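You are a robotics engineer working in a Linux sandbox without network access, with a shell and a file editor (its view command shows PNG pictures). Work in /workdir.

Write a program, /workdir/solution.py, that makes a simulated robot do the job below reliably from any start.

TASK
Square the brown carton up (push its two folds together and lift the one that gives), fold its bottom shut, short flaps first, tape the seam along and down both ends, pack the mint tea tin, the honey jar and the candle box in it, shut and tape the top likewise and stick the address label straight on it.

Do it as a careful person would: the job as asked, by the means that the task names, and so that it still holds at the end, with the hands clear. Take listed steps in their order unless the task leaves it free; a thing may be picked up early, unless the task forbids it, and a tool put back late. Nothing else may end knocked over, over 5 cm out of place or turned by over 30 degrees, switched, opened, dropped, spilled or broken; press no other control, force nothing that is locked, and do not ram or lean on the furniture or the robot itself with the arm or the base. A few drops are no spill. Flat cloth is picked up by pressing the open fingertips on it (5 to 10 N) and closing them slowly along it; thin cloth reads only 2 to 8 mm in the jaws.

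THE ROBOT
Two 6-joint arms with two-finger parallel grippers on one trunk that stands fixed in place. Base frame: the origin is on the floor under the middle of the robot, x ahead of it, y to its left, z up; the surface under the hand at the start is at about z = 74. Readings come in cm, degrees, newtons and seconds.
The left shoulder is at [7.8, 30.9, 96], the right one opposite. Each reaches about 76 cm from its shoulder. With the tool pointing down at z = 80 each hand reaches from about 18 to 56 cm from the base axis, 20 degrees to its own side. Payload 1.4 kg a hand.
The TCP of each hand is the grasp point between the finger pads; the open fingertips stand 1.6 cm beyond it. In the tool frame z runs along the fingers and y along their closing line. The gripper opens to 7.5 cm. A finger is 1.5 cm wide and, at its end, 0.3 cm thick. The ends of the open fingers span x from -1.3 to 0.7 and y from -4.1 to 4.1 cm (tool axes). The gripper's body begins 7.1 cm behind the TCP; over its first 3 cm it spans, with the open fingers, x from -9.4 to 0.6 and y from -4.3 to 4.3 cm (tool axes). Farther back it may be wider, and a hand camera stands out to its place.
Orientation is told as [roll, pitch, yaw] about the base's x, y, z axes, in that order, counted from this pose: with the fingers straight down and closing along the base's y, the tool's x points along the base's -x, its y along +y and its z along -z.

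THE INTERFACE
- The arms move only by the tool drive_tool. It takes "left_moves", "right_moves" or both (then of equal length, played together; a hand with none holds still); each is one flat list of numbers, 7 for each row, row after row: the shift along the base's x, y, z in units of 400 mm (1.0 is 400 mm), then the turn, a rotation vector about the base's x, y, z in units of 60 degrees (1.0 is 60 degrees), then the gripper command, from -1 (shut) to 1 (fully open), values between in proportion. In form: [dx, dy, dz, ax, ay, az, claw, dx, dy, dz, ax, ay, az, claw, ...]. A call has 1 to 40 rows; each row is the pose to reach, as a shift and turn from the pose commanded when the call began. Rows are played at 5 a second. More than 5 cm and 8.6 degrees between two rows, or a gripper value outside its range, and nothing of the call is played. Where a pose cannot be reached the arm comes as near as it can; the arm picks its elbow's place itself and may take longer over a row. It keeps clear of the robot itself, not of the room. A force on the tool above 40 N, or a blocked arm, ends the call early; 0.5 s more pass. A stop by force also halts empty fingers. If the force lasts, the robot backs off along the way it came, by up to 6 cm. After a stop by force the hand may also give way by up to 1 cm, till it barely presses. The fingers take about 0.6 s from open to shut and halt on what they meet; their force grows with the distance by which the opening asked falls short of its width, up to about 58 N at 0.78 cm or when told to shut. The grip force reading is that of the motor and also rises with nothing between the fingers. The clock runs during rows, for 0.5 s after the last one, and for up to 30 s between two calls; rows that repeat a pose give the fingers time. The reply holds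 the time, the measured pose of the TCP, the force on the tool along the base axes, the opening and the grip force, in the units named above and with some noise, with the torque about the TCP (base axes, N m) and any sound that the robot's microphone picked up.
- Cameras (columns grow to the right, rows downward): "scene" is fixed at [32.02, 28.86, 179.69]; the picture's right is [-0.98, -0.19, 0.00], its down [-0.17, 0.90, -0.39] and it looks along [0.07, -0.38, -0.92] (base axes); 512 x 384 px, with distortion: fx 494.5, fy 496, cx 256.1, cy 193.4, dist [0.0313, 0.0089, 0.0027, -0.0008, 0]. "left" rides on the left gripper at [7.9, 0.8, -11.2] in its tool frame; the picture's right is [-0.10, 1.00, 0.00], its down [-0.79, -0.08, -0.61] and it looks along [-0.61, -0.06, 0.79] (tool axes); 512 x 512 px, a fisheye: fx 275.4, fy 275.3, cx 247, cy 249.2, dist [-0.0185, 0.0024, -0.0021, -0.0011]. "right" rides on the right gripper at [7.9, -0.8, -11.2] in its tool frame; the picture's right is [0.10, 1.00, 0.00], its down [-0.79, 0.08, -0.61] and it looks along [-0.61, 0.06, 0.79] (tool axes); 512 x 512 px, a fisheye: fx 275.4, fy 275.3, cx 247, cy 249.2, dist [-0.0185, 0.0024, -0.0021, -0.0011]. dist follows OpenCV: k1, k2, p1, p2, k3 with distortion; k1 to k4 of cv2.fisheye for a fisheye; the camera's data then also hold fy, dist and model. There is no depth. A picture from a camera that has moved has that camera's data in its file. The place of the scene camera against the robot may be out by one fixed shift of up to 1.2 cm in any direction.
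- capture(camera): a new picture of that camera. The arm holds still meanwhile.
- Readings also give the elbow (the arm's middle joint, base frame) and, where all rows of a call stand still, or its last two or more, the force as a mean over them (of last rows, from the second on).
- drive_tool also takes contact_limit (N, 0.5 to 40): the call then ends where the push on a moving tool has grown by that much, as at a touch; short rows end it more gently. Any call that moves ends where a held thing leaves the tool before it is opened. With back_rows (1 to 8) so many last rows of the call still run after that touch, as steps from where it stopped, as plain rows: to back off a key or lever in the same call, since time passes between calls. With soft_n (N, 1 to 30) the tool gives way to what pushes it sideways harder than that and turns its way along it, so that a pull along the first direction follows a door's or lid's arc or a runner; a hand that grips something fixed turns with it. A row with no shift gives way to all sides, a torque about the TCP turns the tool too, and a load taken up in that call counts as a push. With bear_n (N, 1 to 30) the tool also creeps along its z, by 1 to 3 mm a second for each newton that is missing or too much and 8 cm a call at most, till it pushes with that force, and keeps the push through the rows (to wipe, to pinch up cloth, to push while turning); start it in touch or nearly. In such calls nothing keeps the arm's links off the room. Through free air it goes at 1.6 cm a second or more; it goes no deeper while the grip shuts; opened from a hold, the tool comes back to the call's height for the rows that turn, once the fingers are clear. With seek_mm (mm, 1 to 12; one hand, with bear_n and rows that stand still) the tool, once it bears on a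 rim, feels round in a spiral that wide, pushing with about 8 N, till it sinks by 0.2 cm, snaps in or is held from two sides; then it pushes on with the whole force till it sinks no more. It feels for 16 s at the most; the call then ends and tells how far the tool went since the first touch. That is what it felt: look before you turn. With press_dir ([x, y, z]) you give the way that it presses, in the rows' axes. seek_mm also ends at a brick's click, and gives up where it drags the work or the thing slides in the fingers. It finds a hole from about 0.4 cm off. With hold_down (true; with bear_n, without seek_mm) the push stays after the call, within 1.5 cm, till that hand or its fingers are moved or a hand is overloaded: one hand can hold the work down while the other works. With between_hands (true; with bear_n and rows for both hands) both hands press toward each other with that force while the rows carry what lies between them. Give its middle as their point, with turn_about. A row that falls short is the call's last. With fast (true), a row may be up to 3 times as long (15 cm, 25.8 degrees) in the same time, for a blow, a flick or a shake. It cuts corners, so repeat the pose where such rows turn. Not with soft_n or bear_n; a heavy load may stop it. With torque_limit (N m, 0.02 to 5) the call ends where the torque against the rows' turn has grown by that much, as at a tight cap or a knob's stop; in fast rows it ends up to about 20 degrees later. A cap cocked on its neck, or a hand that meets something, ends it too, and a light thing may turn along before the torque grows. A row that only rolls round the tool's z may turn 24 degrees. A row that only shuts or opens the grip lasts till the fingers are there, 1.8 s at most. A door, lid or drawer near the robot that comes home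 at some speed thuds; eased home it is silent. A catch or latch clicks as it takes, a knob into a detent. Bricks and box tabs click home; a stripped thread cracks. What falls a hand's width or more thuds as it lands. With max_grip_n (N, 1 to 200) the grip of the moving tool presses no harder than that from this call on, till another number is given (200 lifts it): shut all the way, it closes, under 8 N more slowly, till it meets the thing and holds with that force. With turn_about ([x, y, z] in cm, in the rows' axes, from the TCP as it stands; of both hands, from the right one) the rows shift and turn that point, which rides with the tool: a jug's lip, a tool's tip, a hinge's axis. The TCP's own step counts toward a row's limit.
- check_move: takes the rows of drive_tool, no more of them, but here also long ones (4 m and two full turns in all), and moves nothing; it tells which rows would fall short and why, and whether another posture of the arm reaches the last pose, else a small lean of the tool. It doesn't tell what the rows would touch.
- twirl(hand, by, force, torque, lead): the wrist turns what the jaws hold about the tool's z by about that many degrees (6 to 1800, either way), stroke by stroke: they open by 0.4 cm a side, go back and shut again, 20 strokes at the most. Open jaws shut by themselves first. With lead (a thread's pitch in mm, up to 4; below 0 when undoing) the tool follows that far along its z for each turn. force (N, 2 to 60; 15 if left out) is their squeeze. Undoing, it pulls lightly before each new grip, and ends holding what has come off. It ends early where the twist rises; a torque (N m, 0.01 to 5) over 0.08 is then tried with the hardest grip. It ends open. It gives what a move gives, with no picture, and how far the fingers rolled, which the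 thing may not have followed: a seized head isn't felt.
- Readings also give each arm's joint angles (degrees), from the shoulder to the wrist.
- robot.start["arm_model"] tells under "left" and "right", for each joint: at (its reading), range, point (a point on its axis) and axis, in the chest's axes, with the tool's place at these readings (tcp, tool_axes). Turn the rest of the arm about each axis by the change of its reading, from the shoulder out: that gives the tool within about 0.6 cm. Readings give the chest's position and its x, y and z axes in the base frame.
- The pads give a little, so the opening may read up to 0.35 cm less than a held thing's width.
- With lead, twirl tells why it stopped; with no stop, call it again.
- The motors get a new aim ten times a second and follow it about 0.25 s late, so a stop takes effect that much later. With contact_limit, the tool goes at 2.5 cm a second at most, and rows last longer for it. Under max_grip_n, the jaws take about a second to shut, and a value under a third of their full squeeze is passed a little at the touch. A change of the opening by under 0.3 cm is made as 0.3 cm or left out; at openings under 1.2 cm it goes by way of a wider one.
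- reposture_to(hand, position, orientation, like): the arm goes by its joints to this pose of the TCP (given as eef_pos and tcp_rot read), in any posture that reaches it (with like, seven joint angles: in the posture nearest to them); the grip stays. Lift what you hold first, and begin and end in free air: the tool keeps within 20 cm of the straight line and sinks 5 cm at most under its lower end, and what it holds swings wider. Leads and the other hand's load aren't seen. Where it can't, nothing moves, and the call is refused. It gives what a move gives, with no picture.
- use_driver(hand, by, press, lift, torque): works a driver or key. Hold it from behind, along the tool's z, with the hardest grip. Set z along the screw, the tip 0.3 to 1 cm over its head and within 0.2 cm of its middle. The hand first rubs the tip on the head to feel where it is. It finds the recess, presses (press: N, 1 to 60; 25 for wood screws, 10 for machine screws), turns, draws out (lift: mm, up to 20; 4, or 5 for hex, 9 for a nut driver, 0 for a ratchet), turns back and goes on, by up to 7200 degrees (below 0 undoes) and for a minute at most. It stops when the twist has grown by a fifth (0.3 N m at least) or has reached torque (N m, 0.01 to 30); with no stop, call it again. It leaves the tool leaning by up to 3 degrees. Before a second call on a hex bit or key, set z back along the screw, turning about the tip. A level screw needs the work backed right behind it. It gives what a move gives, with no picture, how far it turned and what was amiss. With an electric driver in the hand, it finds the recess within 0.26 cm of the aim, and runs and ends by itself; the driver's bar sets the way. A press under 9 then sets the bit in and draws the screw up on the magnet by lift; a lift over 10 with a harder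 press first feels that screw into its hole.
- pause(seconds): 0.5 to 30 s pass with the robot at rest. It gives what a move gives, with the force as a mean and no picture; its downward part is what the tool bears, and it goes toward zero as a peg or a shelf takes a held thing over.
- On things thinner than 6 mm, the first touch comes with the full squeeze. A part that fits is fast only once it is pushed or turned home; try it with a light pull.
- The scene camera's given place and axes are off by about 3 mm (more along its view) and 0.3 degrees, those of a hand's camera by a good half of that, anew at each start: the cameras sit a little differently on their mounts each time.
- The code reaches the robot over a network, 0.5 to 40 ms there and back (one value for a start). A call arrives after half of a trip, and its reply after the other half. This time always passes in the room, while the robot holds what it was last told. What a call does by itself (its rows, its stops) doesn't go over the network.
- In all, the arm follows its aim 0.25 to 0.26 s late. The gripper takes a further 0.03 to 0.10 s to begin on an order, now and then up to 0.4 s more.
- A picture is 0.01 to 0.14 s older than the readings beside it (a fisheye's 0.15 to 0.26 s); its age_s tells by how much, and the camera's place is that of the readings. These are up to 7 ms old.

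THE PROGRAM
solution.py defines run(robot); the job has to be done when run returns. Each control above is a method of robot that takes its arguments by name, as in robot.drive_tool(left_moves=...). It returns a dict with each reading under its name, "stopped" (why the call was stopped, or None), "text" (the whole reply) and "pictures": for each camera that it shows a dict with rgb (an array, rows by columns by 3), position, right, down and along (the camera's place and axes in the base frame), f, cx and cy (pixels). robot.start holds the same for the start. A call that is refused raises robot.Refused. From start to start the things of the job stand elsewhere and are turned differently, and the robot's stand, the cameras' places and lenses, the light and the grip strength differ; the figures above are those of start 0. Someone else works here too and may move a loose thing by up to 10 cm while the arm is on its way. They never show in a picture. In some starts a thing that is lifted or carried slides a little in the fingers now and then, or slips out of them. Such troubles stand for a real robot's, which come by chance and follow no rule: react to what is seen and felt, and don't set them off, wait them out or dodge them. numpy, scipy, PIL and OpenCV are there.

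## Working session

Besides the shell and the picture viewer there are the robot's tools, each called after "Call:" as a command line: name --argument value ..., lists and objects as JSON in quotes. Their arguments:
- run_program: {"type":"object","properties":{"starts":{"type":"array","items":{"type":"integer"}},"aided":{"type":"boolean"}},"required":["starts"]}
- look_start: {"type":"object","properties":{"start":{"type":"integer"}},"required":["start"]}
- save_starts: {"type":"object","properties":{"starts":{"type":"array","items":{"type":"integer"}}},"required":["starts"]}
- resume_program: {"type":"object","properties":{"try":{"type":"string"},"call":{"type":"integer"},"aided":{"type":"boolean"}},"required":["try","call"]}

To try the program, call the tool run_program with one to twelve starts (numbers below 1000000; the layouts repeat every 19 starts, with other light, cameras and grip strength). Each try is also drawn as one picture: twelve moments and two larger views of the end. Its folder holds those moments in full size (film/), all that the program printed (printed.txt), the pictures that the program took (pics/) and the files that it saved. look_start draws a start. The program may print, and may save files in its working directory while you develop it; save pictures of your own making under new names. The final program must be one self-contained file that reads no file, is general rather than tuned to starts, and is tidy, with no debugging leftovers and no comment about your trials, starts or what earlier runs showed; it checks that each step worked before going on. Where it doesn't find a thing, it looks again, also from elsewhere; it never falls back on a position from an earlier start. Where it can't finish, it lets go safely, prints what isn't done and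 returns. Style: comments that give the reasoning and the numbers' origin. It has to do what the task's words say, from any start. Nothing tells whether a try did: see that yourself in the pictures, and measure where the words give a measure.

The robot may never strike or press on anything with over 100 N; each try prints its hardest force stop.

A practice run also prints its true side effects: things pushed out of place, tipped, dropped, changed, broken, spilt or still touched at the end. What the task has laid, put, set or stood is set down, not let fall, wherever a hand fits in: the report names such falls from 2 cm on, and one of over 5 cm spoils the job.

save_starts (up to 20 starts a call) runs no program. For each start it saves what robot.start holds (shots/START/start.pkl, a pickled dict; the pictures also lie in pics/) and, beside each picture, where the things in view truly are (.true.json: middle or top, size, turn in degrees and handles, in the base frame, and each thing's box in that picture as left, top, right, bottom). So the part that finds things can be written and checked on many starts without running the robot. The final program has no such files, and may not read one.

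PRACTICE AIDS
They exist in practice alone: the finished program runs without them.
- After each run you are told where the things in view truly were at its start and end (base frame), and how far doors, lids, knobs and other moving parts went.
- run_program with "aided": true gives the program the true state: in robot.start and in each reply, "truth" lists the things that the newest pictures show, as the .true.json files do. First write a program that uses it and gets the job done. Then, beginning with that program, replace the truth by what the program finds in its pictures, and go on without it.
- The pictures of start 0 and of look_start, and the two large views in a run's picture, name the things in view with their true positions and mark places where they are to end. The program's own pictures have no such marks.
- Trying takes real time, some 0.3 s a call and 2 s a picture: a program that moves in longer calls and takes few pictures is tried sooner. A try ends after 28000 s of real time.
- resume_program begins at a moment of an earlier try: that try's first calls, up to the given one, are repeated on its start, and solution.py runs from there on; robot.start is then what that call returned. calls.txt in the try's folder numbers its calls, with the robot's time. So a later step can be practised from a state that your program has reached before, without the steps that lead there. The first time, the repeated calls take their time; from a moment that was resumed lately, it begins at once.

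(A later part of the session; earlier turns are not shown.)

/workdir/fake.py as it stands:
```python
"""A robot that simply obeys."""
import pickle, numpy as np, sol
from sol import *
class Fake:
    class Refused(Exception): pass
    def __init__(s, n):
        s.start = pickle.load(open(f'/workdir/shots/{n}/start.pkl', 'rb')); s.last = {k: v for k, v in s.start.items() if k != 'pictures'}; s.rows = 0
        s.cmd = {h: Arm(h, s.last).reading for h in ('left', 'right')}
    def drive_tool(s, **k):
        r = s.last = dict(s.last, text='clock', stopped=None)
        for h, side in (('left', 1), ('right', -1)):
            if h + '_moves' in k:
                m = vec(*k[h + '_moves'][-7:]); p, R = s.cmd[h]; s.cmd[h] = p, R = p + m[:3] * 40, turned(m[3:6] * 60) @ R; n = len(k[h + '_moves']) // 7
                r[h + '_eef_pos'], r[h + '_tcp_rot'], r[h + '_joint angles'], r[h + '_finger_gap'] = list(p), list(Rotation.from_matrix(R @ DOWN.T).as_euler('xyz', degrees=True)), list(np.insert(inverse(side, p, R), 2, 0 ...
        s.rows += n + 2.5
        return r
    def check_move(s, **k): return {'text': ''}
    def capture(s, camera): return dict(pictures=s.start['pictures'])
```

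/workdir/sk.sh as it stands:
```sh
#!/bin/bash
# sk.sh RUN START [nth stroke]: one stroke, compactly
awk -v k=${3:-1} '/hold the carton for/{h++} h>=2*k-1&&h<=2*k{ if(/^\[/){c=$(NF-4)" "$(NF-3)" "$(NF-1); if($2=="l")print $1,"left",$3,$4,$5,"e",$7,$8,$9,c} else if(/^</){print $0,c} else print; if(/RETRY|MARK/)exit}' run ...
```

```bash
cd /workdir; cat p/i_square.py
```

```text
# ---------------------------------------------------------------- squaring the carton up

def part_way(carton, change, share):
    """The carton when this share of a change to its fields is made."""
    return replace(carton, **{name: getattr(carton, name) * (1 - share) + to * share for name, to in change.items()})


def flat_place(bench):
    """Where the flat carton leaves room for a leaning hand at each fold, and far enough out to be taken by a flap."""
    flat = bench.carton
    outline = rectangle(0, 0, 0, LENGTH + WIDTH, HEIGHT + 2 * FLAP, 4)[:, 0]
    hands = grid([-26.5, -23, 21], [-6, -2, 2, 6], [5])
    wish = (np.clip(flat.x, 39, 43), np.clip(flat.y, -26, -20), np.clip(flat.yaw, -90, -78))
    gun = bench.things.pop(GUN.name)
    place = bench.best_place(flat, wish, (2, 4, 6), np.vstack([balls(outline, 1.5), balls(hands, 3.5)]))
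    bench.note(gun)
    return place


def fold_points(carton, skew):
    """Fingertip points: at the lower left crease, and beside the upper right one when the walls stand at this angle.

    The flat carton gives at 15 to 25 N if the right finger bears on the upper board of its fold. On the lower one it locks.
    """
    R = rz(carton.yaw)
    crease = vec(carton.x, carton.y, TABLE) + R @ X * (LENGTH - WIDTH * cos(carton.skew)) / 2
    height = WIDTH * sin(skew) - np.interp(skew, (FLAT, 30), (0.4, 1.7))
    return crease + R @ vec(-LENGTH - 0.25, 0, 0.1), crease + R @ vec(0.45 + WIDTH * cos(skew), 0, height)


def open_carton(bench):
    """Slides the carton into the open between the fingers, pushes its folds together and lifts the right one."""
    enough = 45 - 3 * bench.failures
    if bench.carton.skew > enough or not bench.carton.lying:
        return
    rig, left, right = bench.rig, bench.left, bench.right
    place, force = flat_place(bench), min(27 + 2 * bench.failures, 31)
    # The stages, at keys 0 to 2: as it lies, at its new place, and open as far as the left finger lets it.
    start = bench.carton.skew if bench.carton.skew > 10 else FLAT
    skews = (start, start, 102)

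    def state(key):
        return part_way(bench.carton, dict(x=place.x, y=place.y, yaw=place.yaw), min(key, 1))

    def rotations(most, *leans):
        """The fingers' flat side toward the fold, with a lean from leans[key] across it, and at most this one along it."""
        def choose(key):
            along, out, flip = grid(np.linspace(-1, 1, 13) * (most if key == 1 else 30), leans[key], (0, 180)).T
            return rz(state(key).yaw) @ rx(along) @ ry(out) @ rz(90 + flip) @ DOWN
        return choose

    # The left finger leans out of the rising wall's way. The right one stands upright: its wedge then meets the upper board.
    choices = {left: rotations(10, (-4, -10, -16, -22, -28), (-30,), (-39,)), right: rotations(30, (-4, 1), (1,), (6,))}
    paths = {arm: lambda key, i=i: fold_points(state(key), np.interp(key, range(3), skews))[i] for i, arm in ((1, right), (0, left))}
    things = Space(BODY + boxes_of(bench.others('carton')), [TABLE_TOP])
    poses, level = {}, {left: 0, right: 0}

    def pose(arm, key, out=0.0, up=0.0, squeeze=0.0):
        p, R = poses[arm](key)
        inward = rz(state(key).yaw) @ X * arm.side
        # The left finger is kept on the table, or it rides up over the thin fold.
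        return p - inward * out + Z * (up + level[arm]), R, inward * squeeze + (inward * 2 - Z * (2 + squeeze / 10)) * (arm is left and up == 0)

    def hover(_):
        poses.update(plan_tips(rig, paths, range(3), lambda arm, key: things, choices, stiff=6))
        return {arm: pose(arm, 0, out=1, up=6)[:2] for arm in paths}

    def go(keys, squeezes, **options):
        rig.follow({arm: [pose(arm, key, squeeze=push) for key, push in np.broadcast(keys, squeezes)] for arm in paths}, **options)

    def swing(*angles):
        """The squeeze that holds the carton open falls as it opens, as in a toggle. Returns how much closer the fingers have come than planned."""
        angles = np.concatenate([np.linspace(a, b, 2 + int(abs(b - a) / 3)) for a, b in zip(angles, angles[1:])])
        keys = np.interp(angles, skews[1:], (1, 2))
        go(keys, np.interp(angles, (10, 14, 22, 30, 45, 60, 72), (force, force - 3, 17, 11, 6, 3.5, 2)) if start == FLAT else 3)
        return slack()

    def slack():
        print('  slack', '%.1f' % ((left.lag - right.lag) @ rz(place.yaw) @ X))  # DEV
        return (left.lag - right.lag) @ rz(place.yaw) @ X

    bench.approach('carton', hover, gap=0)
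    rig.follow({arm: [pose(arm, 0, out=1, up=1.5), pose(arm, 0, out=1, up=0.2), pose(arm, 0, out=1)] for arm in paths})
    if start == FLAT:
        # The fold is only 0.8 cm thick, so the right finger feels for the table. After a failure it stays lower.
        rig.move(right, (*pose(right, 0, out=1, up=-0.5)[:2], -3 * Z), hold=3)
        level[right] = np.clip(right.lag[2], -0.7, 0.7) - 0.3 * (bench.failures % 2)
        print('  level %.1f' % right.lag[2])  # DEV
    for keys in ((0, 0, 0), np.linspace(0, 1, 9)):
        go(keys, 5 if start == FLAT else 2, step=0.6)
        if slack() > 3:
            raise Trouble("a finger slipped off the carton's fold")
    opened = replace(bench.note(place), skew=50).slid(WIDTH / 2 * (cos(50) - cos(start)))
    bench.doubts = [opened]
    if start == FLAT:
        # The right fold is raised a little, so that it is free to give while the squeeze grows.
        go(np.interp((FLAT, FLAT, 5, 7.5, 10), skews[1:], (1, 2)), (8, 11, 14, 14, 14))
        for push in np.linspace(17, force, 5):
            go(np.interp([10], skews[1:], (1, 2)), push, hold=2)
    # Where the carton has only tilted up, flat as it was, the fingers stay too far apart.
    if swing(max(start, 10), max(start, 45)) < -1.2:
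        go(np.linspace(1.4, 1, 12), 6)
        rig.follow({arm: [pose(arm, 1, out=2, up=1)] for arm in paths})
        raise Trouble('the carton does not open')
    swing(45, skews[2])
    rig.robot.pause(seconds=8)
    # The right finger may have slid over the upper fold, so it stays high until it is past it.
    high, last = np.interp((62, 44), skews[1:], (1, 2))
    go(np.linspace(2, high, 9), 0)
    rig.follow({left: [pose(left, last), pose(left, last, out=1.5, up=1.5)], right: [pose(right, high, out=5, up=0.5), pose(right, last, out=1.5)]})
    park(rig, left, bench.space('carton').plus(opened.boxes()))
    # Right before the shoulder its flap is hard to reach, so it is pushed into the room that the left hand has left.
    room = [box_distance(opened.slid(-far).edges()[0], things.things).min() for far in range(25)]
    far = next(far for far in range(25) if opened.slid(-far).y > -21 or room[far] < min(3.5, room[0] - 0.5) or far == 24)
    bench.doubts = [opened.slid(-far)]
    rig.move(right, pose(right, last, out=-far), pose(right, last, out=3 - far))
    if bench.settle_doubt(skew=14).skew < enough:
        raise Trouble('the carton does not stay open')


def pinch(carton, name, x, bend=0, back=0):
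    """A pose with a flap between the jaws, or that far back from there, the hand bent against the flap by this angle.

    x: offset along the hinge, the hand's turn in the flap's plane, a half turn about the fingers, and the grip's depth.
    """
    hinge, out, _ = carton.flap(name, getattr(carton, name))
    _, up, fold = carton.flap(name, getattr(carton, name) + bend)
    along = np.cross(fold, up)
    R = np.stack([along, fold, up], -1) @ ry(x[..., 1]) @ rz(180 * (x[..., 2] > 0)) @ DOWN
    return hinge + along * x[..., :1] + out * (FLAP - x[..., 3:4]) + unit(out + 2 * up) * back, R


def cramp(x):
    """The cost of a pinch in which the flap's edge comes near the gripper's body, 7.1 cm behind the pads, or the camera."""
    R = ry(x[:, 1]) @ rz(180 * (x[:, 2] > 0)) @ DOWN
    points = point_of(x[:, 0], 0, -x[:, 3]) + np.array([R @ vec(-9.4, 0, -7.1), R @ vec(-4.5, 0, -7.1), R @ vec(8.6, 0, -12.1)])
    room = box_distance(points, [box((0, 0, -FLAP), (LENGTH, LENGTH, 2 * FLAP))]).T - (0, 0, 2)
    return 30 * np.maximum(1.2 - room.min(1), 0) ** 2


def take_flaps(rig, poses):
    """Shuts the jaws of each arm on a flap. poses(back): {arm: pose}."""
    rig.follow({arm: [poses(6)[arm], pose] for arm, pose in poses(0).items()})
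    if max(norm(arm.lag) for arm in poses(0)) > 1.8:
        raise Trouble("a finger met the edge of the carton's flap")
    for arm in poses(0):
        arm.grip = 0
    rig.follow({arm: [pose] for arm, pose in poses(0).items()}, hold=6, max_grip_n=30)
    if min(arm.gap for arm in poses(0)) < 0.15:
        raise Trouble("the fingers missed the carton's flap")


class FlapGrips:
    """Each hand holds one of two opposite flaps. Their moves are told as changes to the carton's fields."""

    def __init__(self, bench, names, farthest, last):
        """Takes the flaps. farthest: the largest change that the hands will have to make. last: where they will let go."""
        self.bench, self.rig, self.last, self.plans = bench, bench.rig, last, {}
        self.names = dict(zip(self.rig.arms, names if names == SHORT else names[::-1]))
        carton = bench.approach('carton', lambda carton: self.plan(carton, replace(carton, **farthest)), gap=4.5, skew=4)
        take_flaps(self.rig, lambda back: self.poses(carton, back))

    def pose(self, arm, carton, x, back):
        """x[4]: how far the hand leans outward at least, which keeps the two apart while the carton is still narrow."""
        name = self.names[arm]
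        return pinch(carton, name, x, np.clip(-x[..., 4] - getattr(carton, name), -20, 0), back)

    def poses(self, carton, back=0):
        return {arm: self.pose(arm, carton, x, back) for arm, x in self.plans.items()}

    def plan(self, carton, farthest):
        self.plans.clear()
        for arm in self.rig.arms * 2:
            other, reach = self.rig.other(arm), 7 if self.names[arm] in LONG else 4

            def cost(x):
                total = norm(x[:, [0, 1, 4]] / (3, 20, 8)) ** 2 + 3 * (3.5 - x[:, 3]) + cramp(x)
                for now, back in ((carton, 0), (carton, 6), (farthest, 0), (replace(carton, **self.last), 6)):
                    loose = [now.boxes()[4 + (SHORT + LONG).index(name)] for name in SHORT + LONG if name not in self.names.values()]
                    space = self.bench.space('carton').plus(work=loose)
                    if other in self.plans:
                        space = space.beside(other, other.solve(*self.pose(other, now, self.plans[other], back))[0], 4.5)
                    total = posture_cost(arm, *self.pose(arm, now, x, back), 4.5, space, total, 1.5, 200)
                return total

            self.plans[arm], least = search(cost, (-reach, -55, -1, 2.2, 0), (reach, 55, 1, 3.5, 20), 800, 3)
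            cost(self.plans[arm][None]); print('  hand pair', arm.name, self.plans[arm], '%.0f' % least)  # DEV
        return self.poses(carton, 6)

    def go(self, change, **options):
        """The flaps swing round their hinges, so the way is taken in steps of a few degrees."""
        carton = self.bench.carton
        count = 1 + int(max(abs(to - getattr(carton, name)) for name, to in change.items()) / 6)
        way = [self.poses(part_way(carton, change, share)) for share in np.arange(1, count + 1) / count]
        self.rig.follow({arm: [poses[arm] for poses in way] for arm in self.plans}, **options)
        self.bench.note(replace(carton, **change))

    def let_go(self):
        """Waits until the creases have set, and eases the flaps back to where they will stay."""
        self.rig.robot.pause(seconds=7)
        for arm in self.rig.arms:
            arm.trim = np.zeros(6)
        self.go(self.last)
        for arm in self.rig.arms:
            arm.grip = 3.5
        self.go(self.last, hold=3)
        self.rig.follow({arm: [pose] for arm, pose in self.poses(self.bench.carton, 6).items()}, step=1.5)


def shear(bench, held):
    """Each hand takes a long flap of the standing carton, and they move past each other till the walls meet at this angle.

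    The flaps are bent outward meanwhile, which clears the way for the short ones.
    """
    grips = FlapGrips(bench, LONG, dict(skew=held, near=-55, far=-55), dict(skew=90, near=-20, far=-20))
    grips.go(dict(near=-20, far=-20))
    grips.go(dict(skew=held), hold=6, steer=bench.rig.arms)
    grips.go(dict(near=-55, far=-55), hold=3)
    grips.go(dict(near=-5, far=-5))
    grips.let_go()
    return bench.look(bench.carton, *bench.rig.arms, aim=True, skew=14)


def set_square(bench):
    """Card springs back by a third, so the creases have to be held at about 140 degrees to stay square."""
    held = 142
    for _ in range(4):
        if abs(bench.carton.skew - 90) < 4:
            return
        before = bench.carton.skew
        skew = shear(bench, held if before < 90 else 65).skew
        held = min(held + (90 - skew) / 0.62, 155)
    raise Trouble('the carton does not stay square')


# ---------------------------------------------------------------- moving it and turning it over

def stands_at(carton, place, slack=2.5):
    """slack: in cm, and in two degrees."""
    return not carton.lying and max(norm((carton.x - place.x, carton.y - place.y)), abs(carton.yaw - place.yaw) / 2) < slack


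def slide(bench, place, slack=2.5):
    """Slides the standing carton to this place, between two fingertips on its end walls."""
    rig, aim, poses, making_up = bench.rig, dict(x=place.x, y=place.y, yaw=place.yaw), {}, {}

    def state(share):
        return part_way(bench.carton, aim, share)

    def inward(arm, share):
        return state(share).wall(arm.name)[2]

    def pose(arm, share, off=0.0, hold=0.0):
        p, R = poses[arm](share)
        return p - inward(arm, share) * off, R, (7 * inward(arm, share) + making_up[arm]) * hold

    def hover(_):
        paths = {arm: lambda share, arm=arm: state(share).at() - inward(arm, share) * (LENGTH / 2 + 0.6) for arm in rig.arms}
        choices = {arm: lambda share, arm=arm: ROTATIONS[ROTATIONS[:, :, 2] @ inward(arm, share) > 0.3] for arm in rig.arms}
        poses.update(plan_tips(rig, paths, (0, 1), lambda _, share: bench.space('carton').plus(work=state(share).boxes()), choices, stiff=8))
        making_up.update(dict.fromkeys(rig.arms, NO_FORCE))
        return {arm: pose(arm, 0, off=2)[:2] for arm in rig.arms}

    for tries_left in (2, 1, 0):
        if stands_at(bench.carton, place, slack if tries_left else 1.5 * slack):
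            return
        if not tries_left:
            raise Trouble('the carton has not come to its place')
        bench.approach('carton', hover, gap=0)
        for arm in rig.arms:
            rig.settle(arm)
        rig.follow({arm: [pose(arm, 0, hold=hold) for hold in np.linspace(0, 1, 6)] for arm in rig.arms})
        for share in *np.linspace(0, 1, 3 + int(max(norm(pose(arm, 1)[0] - pose(arm, 0)[0]) for arm in rig.arms) / 2))[1:], 1, 1:
            rig.follow({arm: [pose(arm, share, hold=1)] for arm in rig.arms}, step=0.7)
            # The table's friction holds the soft arms back. Along the carton, only the lag that they share is due to it.
            u, v, _ = state(share).R.T
            for arm in rig.arms:
                making_up[arm] = making_up[arm] - u * ((rig.left.lag + rig.right.lag) @ u / 2) - v * (arm.lag @ v)
                if norm(arm.lag) > 4:
                    raise Trouble("a finger slipped off the carton's wall")
        rig.follow({arm: [pose(arm, 1, hold=hold) for hold in np.linspace(1, 0, 6)] + [pose(arm, 1, off=2)] for arm in rig.arms})
        found = bench.look(bench.note(state(1)), *rig.arms, aim=True)
        # The carton settles a little askew between the fingers, and will do the same again.
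        aim = {name: to + np.clip(getattr(place, name) - getattr(found, name), -4, 4) * 0.8 for name, to in aim.items()}


def best_hand(arms, cost, low, high, what):
    """The arm and the parameters with the least cost(arm, rows of parameters)."""
    plans = {arm: search(lambda x: cost(arm, x), low, high, 700, 4) for arm in arms}
    arm = min(plans, key=lambda arm: plans[arm][1])
    cost(arm, plans[arm][0][None]); print('  hand', what, arm.name, plans[arm][0], *['%.0f' % plan[1] for plan in plans.values()])  # DEV
    if plans[arm][1] > 150:
        raise Trouble(f'no hand can {what}')
    return arm, plans[arm][0]


def carry(bench, place, arms):
    """Takes the carton by its far long flap, the upper one as it lies, and stands it at this place with that end up.

    The hand keeps its hold; returns a function that lets go.
    """
    rig, plan = bench.rig, []

    def state(carton, x, share):
        """x[4] and x[5]: the flap's bend as the carton lies and as it stands, which spares the wrist its extremes."""
        bent = replace(carton, far=-x[..., 4]) if carton.lying else carton
        return part_way(bent, dict(x=place.x, y=place.y, yaw=place.yaw, lying=0, far=x[..., 5] if carton.lying else carton.far), share)

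    def pose(carton, x, share, back=0):
        if share:
            return pinch(state(carton, x, share), 'far', x, 0, back)
        return pinch(carton, 'far', x, state(carton, x, 0).far - carton.far, back)

    def hover(carton):
        def cost(arm, x):
            space = bench.space('carton').beside(rig.other(arm))
            # Held beside its centre of mass, the carton would turn in the jaws.
            total = norm((x[:, [0, 1, 4, 5]] - (WIDTH / 2 * cos(carton.skew), 0, 0, 0)) / (2, 25, 14, 6)) ** 2 + 2 * (3.5 - x[:, 3]) + cramp(x)
            for share, up, back in (0, 0, 0), (0, 0, 6), (1, 0, 0), (1, 0, 6), (0.25, 4, 0), (0.5, 4, 0), (0.75, 4, 0), (1, 4, 0):
                p, R = pose(carton, x, share, back)
                work = () if up else state(carton, x[0], share).boxes()[:7]
                total = posture_cost(arm, p + up * carton.lying * Z, R, 4, space.plus(work=work), total, 1.5)
            return total

        plan[:] = arm, x = best_hand(arms, cost, (-6, -50, -1, 2.4, 5, 0), (7, 50, 1, 3.5, 48, 15), 'take the carton by its flap')
        return {arm: pose(carton, x, 0, 6)}

    def let_go():
        rig.jaws(arm, 3)
        rig.move(arm, pose(carton, x, 1, 6), step=1.5)

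    for arm in rig.arms:
        park(rig, arm, bench.space())
    carton = bench.approach('carton', hover, gap=6)
    arm, x = plan
    take_flaps(rig, lambda back: {arm: pose(carton, x, 0, back)})
    bench.doubts = [carton] if carton.lying else []
    bench.note(replace(state(carton, x, 1), far=0 if carton.lying else carton.far))
    way = [pose(carton, x, share) for share in np.linspace(0.01, 1, 10)]
    rig.move(arm, *[(p + Z * min(4, 2 + i) * carton.lying, R) for i, (p, R) in enumerate(way)], step=1.5)
    rig.settle(arm)
    rig.move(arm, way[-1], step=0.6, hold=2)
    return let_go


def stand_up(bench, place, slack=2.5):
    if not stands_at(bench.carton, place, slack):
        carry(bench, place, bench.rig.arms)()
        if bench.look(bench.carton, *bench.rig.arms, aim=True, skew=8).lying:
            raise Trouble('the carton does not stand')


def tip_over(bench):
    """Tips the carton off its open flaps and onto its far wall, by pressing on its taped bottom near that edge.

    At 30 degrees or a little more the flaps slip back on the table, so it lies down almost in place.
    """
    rig, arm, plan = bench.rig, bench.right, []

    def press(carton, x, angle, slip=0):
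        """x: the hand's outward lean at the start and 11 cm farther out, its lean along the edge and a half turn.

        slip: how far the flaps have come back. The hand's narrow side faces the rising bottom.
        """
        lever = rx(-angle) @ vec(0, -2, HEIGHT + FLAP + 0.1)
        lean = x[..., 0] + (x[..., 1] - x[..., 0]) * (lever[1] + 2 - slip) / 11
        R = carton.R @ rx(lean) @ rz(180 * (x[..., 3] > 0)) @ ry(x[..., 2]) @ DOWN
        return *tip_at(carton.at(*lever + (0, WIDTH / 2 + 0.2 - slip, -HEIGHT / 2 - FLAP)), R), -5 * carton.R @ unit(lever)

    def hover(carton):
        def cost(_, x):
            space, total = bench.space('carton').beside(bench.left), norm(x[:, :3] / (15, 8, 15)) ** 2
            for angle, slip, up in (42, 0, 0), (0, 0, 0), (0, 0, 3), (52, 8, 0), (52, 8, 6):
                pose = raised(press(carton, x, angle, slip), up)
                total = posture_cost(arm, *pose, 0, space.plus(work=() if angle else carton.boxes()), total, 1.5, keep=100)
            return total

        plan[:] = best_hand([arm], cost, (-10, -10, -30, -1), (30, 45, 10, 1), 'tip the carton over')[1:]
        return {arm: raised(press(carton, *plan, 0), 3)}

    park(rig, bench.left, bench.space())
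    carton = bench.approach('carton', hover, gap=0)
    rig.move(arm, raised(press(carton, *plan, 0), 2))
    rig.settle(arm)
    # Once it lies, the open end counts as the upper one.
    bench.doubts = [Carton(*carton.at(0, 8, 0)[:2], carton.yaw, under=90, lying=1)]
    rig.move(arm, press(carton, *plan, 0)[:2], *[press(carton, *plan, angle) for angle in (0, 0, 0, *range(18))])
    borne = arm.lag[2]
    for angle in range(18, 43, 3):
        rig.move(arm, press(carton, *plan, angle))
        print('  tip', angle, fmt(arm.lag @ carton.R))  # DEV
        if arm.lag[2] < borne - 1.5:
            break
    rig.move(arm, press(carton, *plan, 52, 8)[:2], raised(press(carton, *plan, 52, 8), 6), step=0.6)
    if not bench.settle_doubt(skew=6).lying:
        raise Trouble('the carton does not tip over')
```

```bash
cd /workdir; sed -n 140,300p p/c_plan.py
```

```text
            back, cost = ways.argmin(1), cost + ways.min(1)
        layers.append((positions[ok], rotations[ok], q[ok], cost, back))
    k = layers[-1][3].argmin()
    total, poses = layers[-1][3][k], []
    for positions, rotations, _, _, back in layers[::-1]:
        poses.append((positions[k], rotations[k]))
        k = None if back is None else back[k]
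    return poses[::-1], total


def blend(keys, rotations):
    """A function that interpolates the rotations given at these values of its argument."""
    if len(keys) == 1:
        return lambda key: rotations[0]
    order = np.argsort(keys)
    slerp = Slerp(vec(*keys)[order], Rotation.from_matrix(np.array(rotations)[order]))
    return lambda key: slerp(np.clip(key, min(keys), max(keys))).as_matrix()


def plan_tips(rig, paths, keys, space_at, choices=None, gap=0, stiff=3.0):
    """Chooses how the hands stand while their fingertips follow {arm: function of a key}.

    choices: {arm: function of a key that gives the rotations to choose from}. Returns {arm: function from a key to a pose}.
    """
    chosen = {}
    for arm in list(paths) * len(paths):      # two hands take turns, each making way for the other
        other, stages = rig.other(arm), []
        for i, key in enumerate(keys):
            point, space = paths[arm](key), space_at(arm, key)
            if other in chosen:
                space = space.beside(other, other.solve(*chosen[other][i])[0], gap)
            elif other in paths:
                way = unit(unit((paths[other](key) - point) * (1, 1, 0)) + 0.7 * other.side * Y)
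                space = space.plus([box((paths[other](key) + point) / 2 + 19 * way, (40, 60, 60), frame(Z, way))])
            else:
                space = space.beside(other)
            rotations = choices[arm](key) if choices else ROTATIONS
            stages.append((point - rotations @ TIP, rotations, 0, space))
        chosen[arm], cost = thread(arm, stages, gap, stiff)
        print('  tips', arm.name, 'cost %.0f' % cost, [np.round(R[:, 2], 2).tolist() for _, R in (chosen[arm][0], chosen[arm][-1])])  # DEV

    def poses(arm):
        rotation = blend(keys, [R for _, R in chosen[arm]])
        return lambda key: tip_at(paths[arm](key), rotation(key))

    return {arm: poses(arm) for arm in paths}


def backed(pose, by):
    """The pose drawn back along the fingers."""
    return pose[0] - pose[1][..., 2] * by, pose[1]


def raised(pose, by):
    return pose[0] + Z * by, pose[1]


def joint_line(side, q0, q1, step, turn):
    """Postures on the straight line in joint space, no farther apart than this at the tool."""
    p, R = forward(side, q0 + np.linspace(0, 1, 9)[:, None] * (q1 - q0))
    longest = max(norm(np.diff(p, axis=0)).max() / step, norm(rotvec(R[1:] @ R[:-1].transpose(0, 2, 1))).max() / turn)
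    count = max(1, math.ceil(8 * longest))
    return q0 + np.arange(1, count + 1)[:, None] / count * (q1 - q0)


def find_path(arm, q0, q1, gap, space, upright, room):
    """Postures to pass on the way to q1, found by growing a tree of free lines from each end until they meet.

    upright: a direction in the tool frame that is to stay within 40 degrees of up.
    """
    ends = np.array([q0, q1])
    end_room, end_places = clearance(arm, ends, gap, space), forward(arm.side, ends)[0]
    if end_room[1] < -1:
        raise Trouble(f'there is no room for the {arm.name} arm')

    def advance(a, b):
        """The postures on the line from a to b as far as it is free, and whether that is all of it."""
        q = joint_line(arm.side, a, b, 1.5, 4)
        # Where an end lies close to something, the room asked for grows with the distance from that end.
        needed = np.minimum((end_room - 0.25 + 0.15 * norm(forward(arm.side, q)[0][:, None] - end_places)).min(1), room)
        level = np.full(len(q), True) if upright is None else (arm.pose_at(q)[1] @ upright)[:, 2] > cos(40)
        for i in range(0, len(q), 12):
            free = level[i:i + 12] & (clearance(arm, q[i:i + 12], gap, space) >= needed[i:i + 12])
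            if not free.all():
                return q[:i + free.argmin()], False
        return q, True

    def grow(tree, q):
        """A tree is a list of paths from its end. Extends the path that comes nearest to q."""
        path = min(tree, key=lambda path: norm((path[-1] - q) * (2, 2, 2, 1, 1, 0.5)))
        line, there = advance(path[-1], q)
        if there or len(line) > 1:
            tree.append(path + [line[-1 if there else -2]])
        return there

    trees = [[q0]], [[q1]]
    met = grow(trees[0], q1)
    trees[1].append([q1, q1])
    for i in range(1200):
        if met:
            break
        own, other = trees[i % 2], trees[1 - i % 2]
        p, R = arm.pose_at(own[RANDOM.integers(len(own))][-1])
        spread = RANDOM.uniform(0.5, 4)
        via, margin = arm.solve(p + spread * (RANDOM.normal(0, 2, 3) + Z * RANDOM.uniform(0, 4) - R[:, 2] * RANDOM.uniform(0, 3)),
                                turned(RANDOM.normal(0, 7 * spread, 3)) @ R)
        count = len(own)
        if margin > 2 and abs(via[4] - 90) < 80:
            grow(own, via)
        met = len(own) > count and grow(other, own[-1][-1])
    if not met:
        raise Trouble(f'no free way for the {arm.name} arm')
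    rest, path = trees[0][-1][1:] + trees[1][-1][-2::-1], [q0]
    while rest:
        k = next((k for k in range(len(rest) - 1, 0, -1) if advance(path[-1], rest[k])[1]), 0)
        path, rest = path + [rest[k]], rest[k + 1:]
    return path[1:]


def travel(rig, arm, pose, space, gap=None, upright=None, hold=1):
    """Takes an arm through free air to a pose."""
    q, margin = arm.solve(*pose)
    if margin < -1:
        raise Trouble(f'the {arm.name} arm cannot reach {pose[0].round()}')
    arm.grip, arm.trim = arm.grip if gap is None else gap, np.zeros(6)
    for room in (2, 3.5, 5):
        path = find_path(arm, arm.aim, q, max(arm.grip, arm.gap), space.beside(rig.other(arm)), upright, room)
        postures = np.vstack([joint_line(arm.side, a, b, 3.5, 7) for a, b in zip([arm.aim] + path, path)] + [q] * hold)
        try:
            return rig.play({arm: [(posture, NO_FORCE) for posture in postures]})
        except Unreachable:
            if room == 5:
                raise


def back_off(rig, arm, space, far=6):
    """Frees a hand that may be touching something, by the short straight move that gains the most room."""
    space = space.beside(rig.other(arm))
    if clearance(arm, arm.q, arm.grip, space) < 3:
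        p, R = arm.pose
        ways = unit(RANDOM.normal(0, 0.7, (120, 3)) - R[:, 2] + Z / 2)
        postures = [np.clip(arm.solve(p + ways * far * share, np.tile(R, (120, 1, 1)))[0], Q_MIN + 3, Q_MAX - 3) for share in (0.15, 0.4, 0.7, 1)]
        best = np.argmax(sum(clearance(arm, q, arm.grip, space) - 99 * (arm.margin(q) < -9) for q in postures) - 4 * ways @ R[:, 2])
        rig.play({arm: [(arm.q, NO_FORCE)] + [(q[best], NO_FORCE) for q in postures]})


def bring(rig, poses, space, gap, hold=1):
    """Takes each arm in {arm: pose} there. If the second still stands in the way of the first, it goes aside."""
    first, *others = poses
    for other in others:
        if clearance(first, first.solve(*poses[first])[0], gap, Space([]).beside(other)) < 4:
            park(rig, other, space)
    for arm, pose in poses.items():
        travel(rig, arm, pose, space, gap, hold=hold)


def park(rig, arm, space):
    """Takes an arm out to its own side, high over the table and out of the other's way."""
    travel(rig, arm, arm.pose_at(vec(-35, -10, 98, 72, 90, 0)), space, gap=0)
```

```bash
cd /workdir; W=100 ./sk.sh 111 37 2 | tail -n +6; W=100 ./sk.sh 111 37 3 | tail -n 22; W=100 ./sk.sh 111 37 4 | tail -n 22
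```

```text
[762] left 35.0 -19.5 98.0 e -0.0 0.1 -0.1 31.8 -28.5 y-63
[764] left 35.0 -19.5 91.5 e -1.7 2.6 -0.1 31.8 -28.5 y-63
  SIGHT seam 0.1 -0.8 roller [2.4 8.3] 0.62
<767> 15.5 7.5 F 0.0 0.0 | is 15.6 2.7 7.1 L111 a0.0 | T 15.8 2.9 7.6  31.8 -28.5 y-63
<769> 15.0 -2.8 F 0.0 0.0 | is 14.7 -0.3 -3.0 L125 a0.2 | T 14.5 -1.2 -2.2  31.8 -28.5 y-63
<771> 12.9 -2.0 F 0.0 0.0 | is 12.8 -0.2 -2.2 L124 a0.3 | T 12.7 -1.3 -1.6  31.8 -28.5 y-63
<773> 12.4 -1.0 F 3.0 0.0 | is 12.6 -0.0 -1.5 L124 a0.3 | T 12.7 -1.2 -0.7  31.8 -28.5 y-63
<775> 12.4 0.0 F 5.5 1.2 | is 12.6 0.3 -0.2 L124 a0.1 | T 12.8 -1.2 0.5 rip t90 !! heard:
<777> 12.4 1.5 F 5.5 1.3 | is 12.6 0.3 1.7 L122 a-0.1 | T 12.7 -1.2 2.6  31.8 -28.5 y-63
<779> 12.4 3.0 F 5.5 1.2 | is 12.6 0.2 3.1 L120 a-0.2 | T 12.8 -1.3 3.8 rip t90 !! heard:
<781> 12.4 3.7 F 4.0 1.2 | is 12.6 -0.0 3.8 L120 a-0.2 | T 12.7 -1.5 4.6  31.8 -28.5 y-63
<783> 12.4 4.4 F 4.0 1.1 | is 11.2 -0.2 5.5 L122 a-0.1 | T 11.3 -1.7 6.2  31.8 -28.5 y-63
<785> 10.1 6.6 F 0.0 1.1 | is 8.1 -0.2 7.3 L118 a0.1 | T 8.1 -1.1 7.6  31.8 -28.5 y-63
<787> 10.1 6.6 F 0.0 -0.7 | is 9.4 -0.3 6.5 L115 a0.2 | T 9.7 -0.9 6.8  31.8 -28.5 y-63
<789> 10.1 6.6 F 0.0 -1.3 | is 10.6 -0.1 6.2 L113 a0.3 | T 10.9 -0.6 6.5  31.8 -28.5 y-63
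<791> 10.1 6.3 F 3.0 -1.3 | is 12.0 -0.3 5.2 L110 a0.5 | T 12.4 -0.4 5.6  31.8 -28.5 y-63
<793> 10.1 6.3 F 5.5 -1.3 | is 13.2 -0.8 3.9 L108 a0.9 | T 13.8 -0.9 4.2  31.8 -28.5 y-63
<795> 11.7 6.3 F 5.5 1.1 | is 13.6 -0.4 3.2 L115 a1.1 | T 14.1 -0.1 3.6  31.8 -28.5 y-63
<797> 10.2 6.3 F 5.5 2.4 | is 12.0 0.0 3.8 L112 a1.1 | T 12.8 0.1 4.0  31.8 -28.5 y-63
<799> 8.7 6.3 F 5.5 3.6 | is 11.7 -0.1 3.8 L104 a1.2 | T 12.8 0.1 4.1  31.8 -28.5 y-63
<801> 7.2 6.3 F 5.5 5.7 | is 11.1 -0.2 4.0 L97 a1.3 | T 12.9 0.1 4.3  31.8 -28.5 y-63
<803> 5.7 6.3 F 5.5 8.0 | is 10.2 -0.1 4.3 L93 a1.3 | T 12.7 -0.1 4.7  31.7 -28.3 y-63
<805> 10.2 8.3 F 0.0 0.0 | is 10.4 1.4 8.1 L99 a0.5 | T 10.5 1.4 8.5 rip t90 !! heard:
<807> 10.2 10.0 F 0.0 0.0 | is 10.4 0.5 9.7 L98 a0.2 | T 10.4 0.6 10.1  31.9 -28.5 y-63
<809> 9.0 10.0 F 0.0 0.0 | is 8.3 0.1 10.1 L97 a0.1 | T 8.6 -0.2 10.1  31.9 -28.5 y-63
  LOOK tape gun 39.6 -59.4 17.2  moved 0.7 -1.2 1.9 score 0.64 err -0.2 -0.9 0.0 2.2
  !! RETRY the tape gun does not roll along the carton ['tape_bottom', 'tape_seam', 'roll']
[926] left 38.5 -13.8 95.5 e -0.1 0.0 -0.3 31.9 -28.5 y-63
[928] left 38.5 -13.8 95.5 e -0.1 -0.0 -0.2 31.9 -28.5 y-63
[930] left 38.5 -13.9 91.5 e -1.2 1.4 -1.0 31.8 -28.6 y-63
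<932> 0.3 6.3 F 5.5 0.7 | is -0.6 -0.2 6.2 L89 a0.2 | T -0.7 -0.1 6.4 rip t90 !! heard:
<934> -1.2 6.3 F 5.5 0.0 | is -1.7 -0.1 6.1 L83 a0.2 | T -1.8 0.0 6.4  31.8 -28.6 y-63
<936> -2.7 6.3 F 5.5 -0.3 | is -3.0 0.0 6.1 L76 a0.2 | T -3.3 0.1 6.3 rip t90 !! heard:
<938> -4.2 6.3 F 5.5 -0.5 | is -4.6 0.4 6.0 L69 a-0.1 | T -5.4 -0.4 6.4 rip t90 !! heard:
<940> -5.7 6.3 F 5.5 -0.8 | is -5.8 -0.2 6.1 L60 a0.0 | T -6.5 -1.1 6.4 rip t90 !! heard:
<942> -7.2 6.3 F 5.5 -0.8 | is -6.6 -0.5 6.2 L50 a0.3 | T -7.3 -1.2 6.4  31.8 -28.6 y-63
<944> -8.7 6.3 F 5.5 -0.4 | is -8.7 0.2 5.9 L43 a0.2 | T -9.7 -1.3 6.4 rip t90 !! heard:
<946> -9.4 6.3 F 4.0 -0.4 | is -9.4 0.1 5.8 L38 a0.2 | T -10.4 -1.8 6.5  31.8 -28.6 y-63
<948> -10.1 6.3 F 4.0 -0.3 | is -11.2 0.2 4.8 L40 a0.1 | T -12.6 -1.6 5.4  31.8 -28.6 y-63
<950> -12.7 3.4 F 0.0 1.0 | is -13.0 -0.1 2.7 L36 a0.1 | T -14.5 -2.2 3.7  31.8 -28.6 y-63
<952> -12.7 3.4 F 0.0 0.4 | is -13.0 0.1 2.9 L36 a0.1 | T -14.7 -2.1 3.7  31.8 -28.6 y-63
<954> -12.4 3.4 F 3.0 0.4 | is -10.4 -0.6 4.0 L31 a0.4 | T -13.0 -2.7 4.8  32.0 -29.3 y-63
<956> -12.4 3.4 F 5.5 0.4 | is -8.2 -1.1 5.6 L26 a1.1 | T -11.2 -3.3 6.6  32.1 -29.5 y-63
<958> -12.4 4.1 F 5.5 1.0 | is -8.0 -0.7 6.6 L27 a1.5 | T -10.8 -3.0 7.6  32.1 -29.5 y-63
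<960> -11.0 7.6 F 0.0 0.0 | is -10.7 1.3 7.7 L35 a0.7 | T -13.1 -0.3 8.4  32.1 -29.5 y-63
<962> -12.0 10.0 F 0.0 0.0 | is -11.5 0.6 10.1 L59 a0.3 | T -13.3 -0.1 9.9  32.1 -29.5 y-63
<964> 9.0 10.0 F 0.0 0.0 | is 9.3 0.3 9.8 L95 a0.1 | T 7.9 0.5 9.9 snap t90 !! heard:
  LOOK tape gun 39.5 -59.1 14.1  moved 0.5 -1.0 -1.2 score 0.67 err -0.1 -0.5 0.0 -0.9
  !! RETRY the tape gun does not roll along the carton ['tape_bottom', 'tape_seam', 'roll']
<1169> -5.6 6.3 F 5.5 -0.8 | is -5.8 -0.2 5.9 L62 a0.1 | T -6.8 -1.3 6.4 rip t90 !! heard:
<1171> -7.1 6.3 F 5.5 -1.0 | is -6.3 -0.8 6.0 L51 a0.5 | T -7.0 -1.6 6.4  32.0 -29.1 y-62
<1173> -8.6 6.3 F 5.5 -0.5 | is -7.8 -0.0 6.1 L42 a0.6 | T -8.8 -1.5 6.4  32.0 -29.1 y-62
<1175> -10.1 6.3 F 5.5 0.1 | is -12.5 0.8 3.6 L43 a0.1 | T -13.9 -0.7 4.2 rip t90 !! heard:
<1177> -10.8 6.3 F 4.0 -1.7 | is -11.4 0.0 4.6 L39 a0.1 | T -13.1 -1.7 5.4  32.0 -29.1 y-62
<1179> -11.5 6.3 F 4.0 -2.0 | is -11.3 -0.3 5.0 L38 a0.2 | T -12.9 -2.1 5.9  32.0 -29.1 y-62
<1181> -12.2 6.3 F 4.0 -1.9 | is -12.1 -0.1 5.0 L38 a0.3 | T -13.9 -2.2 5.8  32.0 -29.1 y-62
<1183> -12.9 6.3 F 4.0 -1.8 | is -12.8 -0.1 5.1 L38 a0.4 | T -14.5 -2.2 5.9  32.0 -29.1 y-62
<1185> -13.6 6.3 F 4.0 -1.8 | is -13.5 -0.1 4.9 L38 a0.4 | T -15.2 -2.1 5.8  32.0 -29.1 y-62
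<1187> -14.3 6.3 F 4.0 -1.8 | is -14.3 -0.0 4.9 L38 a0.4 | T -16.0 -2.1 5.8  32.0 -29.1 y-62
<1189> -15.0 6.3 F 4.0 -1.8 | is -14.9 -0.1 4.9 L38 a0.5 | T -16.6 -2.1 5.8  32.0 -29.1 y-62
<1191> -12.7 1.1 F 0.0 1.0 | is -13.0 0.5 0.3 L37 a0.2 | T -14.8 -1.5 1.2  32.0 -29.1 y-62
<1193> -12.7 1.1 F 0.0 0.3 | is -12.4 0.1 0.6 L35 a0.2 | T -14.1 -2.0 1.5  32.0 -29.1 y-62
<1195> -12.4 1.1 F 3.0 0.3 | is -10.7 -0.4 1.5 L32 a0.4 | T -12.8 -2.5 2.5  32.1 -29.2 y-62
<1197> -12.4 1.1 F 5.5 0.3 | is -10.0 -0.5 1.7 L31 a0.7 | T -12.9 -2.5 2.6  32.5 -29.6 y-60
<1199> -12.4 0.2 F 5.5 1.0 | is -9.8 -0.5 1.4 L30 a1.0 | T -12.8 -2.3 2.3  32.8 -29.8 y-59
<1201> -12.4 -1.3 F 5.5 1.9 | is -8.1 -0.7 0.3 L26 a1.4 | T -13.0 -2.3 1.1  33.9 -31.6 y-57
<1203> -11.1 1.3 F 0.0 0.0 | is -10.7 1.3 1.3 L35 a0.6 | T -14.9 0.2 1.9  33.9 -31.7 y-57
<1205> -12.1 10.0 F 0.0 0.0 | is -11.7 0.6 10.1 L59 a0.3 | T -15.2 0.6 10.0  33.9 -31.7 y-57
<1207> 9.0 10.0 F 0.0 0.0 | is 9.6 0.5 10.0 L95 a0.0 | T 6.6 -0.7 10.2 snap t90 !! heard:
  LOOK tape gun 39.1 -58.5 14.6  moved 0.1 -0.3 -0.7 score 0.68 err -0.2 -0.7 0.0 -0.4
  !! RETRY the tape gun does not roll along the carton ['tape_bottom', 'tape_seam', 'roll']
```

```bash
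cd /workdir; sed -n 120,222p p/a_base.py; cat dry.py | head -50
```

```text
    return vec(*centre), R, vec(*size) / 2


def bar(a, b, width, across):
    return box((a + b) / 2, (width, width, norm(b - a) + width * 0.9), frame(b - a, across))


def box_distance(points, boxes):
    """Distance of each point to the nearest box, negative inside it."""
    points = points.astype(np.float32)
    least = np.full(points.shape[:-1], 99, np.float32)
    for centre, R, half in boxes:
        out = np.abs(points @ R.astype(np.float32) - (centre @ R).astype(np.float32)) - half.astype(np.float32)
        most = np.maximum(np.maximum(out[..., 0], out[..., 1]), out[..., 2])
        out = np.maximum(out, 0)
        least = np.minimum(least, np.where(most > 0, np.sqrt(np.einsum('...i,...i', out, out)), most))
    return least


def balls(points, radius):
    return np.c_[points, np.full(len(points), float(radius))]


def search(cost, low, high, tries=3000, rounds=5):
    """Least cost within bounds, by random tries that narrow round the best few. cost takes rows of parameters."""
    low, high = vec(*low), vec(*high)
    x = RANDOM.uniform(low, high, (tries, len(low)))
    f = cost(x)
    for i in range(rounds):
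        best = np.argsort(f)[:max(2, 24 >> i)]
        spread = np.minimum(high - low, 90) * 0.12 * 0.65 ** i
        new = np.clip(x[RANDOM.choice(best, 240)] + RANDOM.normal(0, spread, (240, len(low))), low, high)
        x, f = np.vstack([x[best], new]), np.r_[f[best], cost(new)]
    return x[f.argmin()], f.min()


# ---------------------------------------------------------------- kinematics

# Link lengths and joint ranges as robot.start["arm_model"] has them, for the six joints that move.
# side is +1 for the left arm and -1 for the right one, which is its mirror image.
UPPER_ARM, FOREARM, WRIST_LINK, ELBOW_BEND = 26.4, 25.22, 7.41, 13.76
WRIST = vec(-4.395, 0, -16.6)          # where the last two axes cross, in the tool frame
Q_MIN, Q_MAX = vec(-148, -88, 2, -88, 2, -118), vec(173, 118, 175, 88, 178, 118)
DOWN = np.diag([-1.0, 1.0, -1.0])      # the tool's axes at roll = pitch = yaw = 0
TIP = vec(-0.3, 0, 1.6)                # the middle of the fingers' ends, in the tool frame


def shoulder(side):
    return vec(6, 30 * side, 96)


def chain(side, q):
    """Tool position and rotation for joint angles q, with a point on each joint's axis and that axis."""
    swing = rz(-side * q[..., 0])
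    outward, across = swing[..., 0], swing[..., 1]

    def link(pitch, length):
        return length * (outward * sin(pitch)[..., None] + Z * cos(pitch)[..., None])

    pitch = q[..., 1:4].sum(-1)
    base = shoulder(side) + 0 * outward
    hinge = base + 2 * outward
    elbow = hinge + link(q[..., 1], UPPER_ARM)
    knuckle = elbow + link(q[..., 1] + q[..., 2] - ELBOW_BEND, FOREARM)
    wrist = knuckle + link(pitch, WRIST_LINK)
    last = swing @ ry(pitch)
    R = last @ rx(-side * (q[..., 4] - 90)) @ rz(-side * q[..., 5])
    axes = [-side * Z, across, across, across, -side * last[..., 0], -side * R[..., 2]]
    return wrist - R @ WRIST, R, [base, hinge, elbow, knuckle, wrist, wrist], axes


def forward(side, q):
    return chain(side, q)[:2]


def inverse(side, p, R):
    """Joint angles for tool poses, elbow up. Out of reach the elbow comes out straight."""
    wrist = p + R @ WRIST - shoulder(side)
    azimuth = np.degrees(np.arctan2(wrist[..., 1], wrist[..., 0]))
    swing, z = rz(azimuth), R[..., 2]
    pitch = (np.degrees(np.arctan2(dot(z, swing[..., 0]), z[..., 2])) + 30) % 360 - 30
    q5 = 90 + side * np.degrees(np.arcsin(np.clip(dot(z, swing[..., 1]), -1, 1)))
    axis5 = (swing @ ry(pitch))[..., 0]
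    q6 = side * np.degrees(np.arctan2(dot(axis5, R[..., 1]), dot(axis5, R[..., 0])))
    out = np.hypot(wrist[..., 0], wrist[..., 1]) - 2 - WRIST_LINK * sin(pitch)
    up = wrist[..., 2] - WRIST_LINK * cos(pitch)
    bend = np.degrees(np.arccos(np.clip((out ** 2 + up ** 2 - UPPER_ARM ** 2 - FOREARM ** 2) / (2 * UPPER_ARM * FOREARM), -1, 1)))
    q2 = np.degrees(np.arctan2(out, up) - np.arctan2(FOREARM * sin(bend), UPPER_ARM + FOREARM * cos(bend)))
    q3 = bend + ELBOW_BEND
    return np.stack([-side * azimuth, q2, q3, pitch - q2 - q3, q5, q6], -1)


def weight_torques(q):
    """What the arm's own weight puts on each joint, in N m."""
    pitch = q[..., 1:4].sum(-1)
    wrist = (0.8 + 0.44 * sin(q[..., 4])) * sin(pitch)
    elbow = wrist + 5.07 * sin(q[..., 1] + q[..., 2] - ELBOW_BEND)
    return np.stack([0 * pitch, elbow + 8.1 * sin(q[..., 1]), elbow, wrist, -0.44 * cos(pitch) * cos(q[..., 4]), 0 * pitch], -1)


def tip_at(point, R):
    """The tool pose that puts the fingertips at this point."""
    return point - R @ TIP, R
"""dry runs: a robot that obeys and eyes that see what is expected"""
from plot import *
import sol, io, contextlib
from fake import Fake
class Obey(Fake):
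    def __init__(s, rig):
        s.start = {}; s.rows = 0; s.cmd = {a.name: a.command for a in rig.arms}; s.last = {}; s.rig = rig
        for a in rig.arms:
            s.last.update({a.name + '_force': [0, 0, 0], a.name + '_finger_gap': a.gap})
    def drive_tool(s, **k):
        for a in s.rig.arms: k.setdefault(a.name + '_moves', [0] * 6 + [a.grip / 3.75 - 1])
        r = Fake.drive_tool(s, **k)
        for a in s.rig.arms:
            if a.grip == 0: r[a.name + '_finger_gap'] = s.width(a, k)
        return r
    def width(s, a, k):
        if 'max_grip_n' in k: s.__dict__[a.name] = {200: 2.17, 30: 0.3, 20: 4.8, 15: 0.05}[k['max_grip_n']]
        elif a.gap > 2.5 and not len(a.held): s.__dict__[a.name] = 0
        return s.__dict__.get(a.name, 0)
def look(self, model, *arms, aim=False, **k):
    if aim:
        for a in arms: self.view(a, model.at(), self.space(model.name).plus(model.boxes()), Z + 0.5 * Y * a.side)
    self.doubts = []; return self.note(model)
Bench.look = look; Rig.capture = lambda s, n: None; Rig.settle = lambda s, a: None; Rig.drive = sol._drive; Arm.lead = lambda s, q, h, p: 0 * q
def bench_of(n):
    b = load(f'cal/bench{n}.pkl'); b.rig.robot = Obey(b.rig); b.views = []; b.doubts = []; b.failures = 0; b.left.cargo = b.right.cargo = None
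    j, c, t = b.things['honey jar'], b.things['candle box'], b.things['mint tea tin']; b.note(replace(TRAY, x=j.x, y=j.y, yaw=math.degrees(math.atan2(c.y - t.y, c.x - t.x))))
    b.homes = dict(b.things); return b
```

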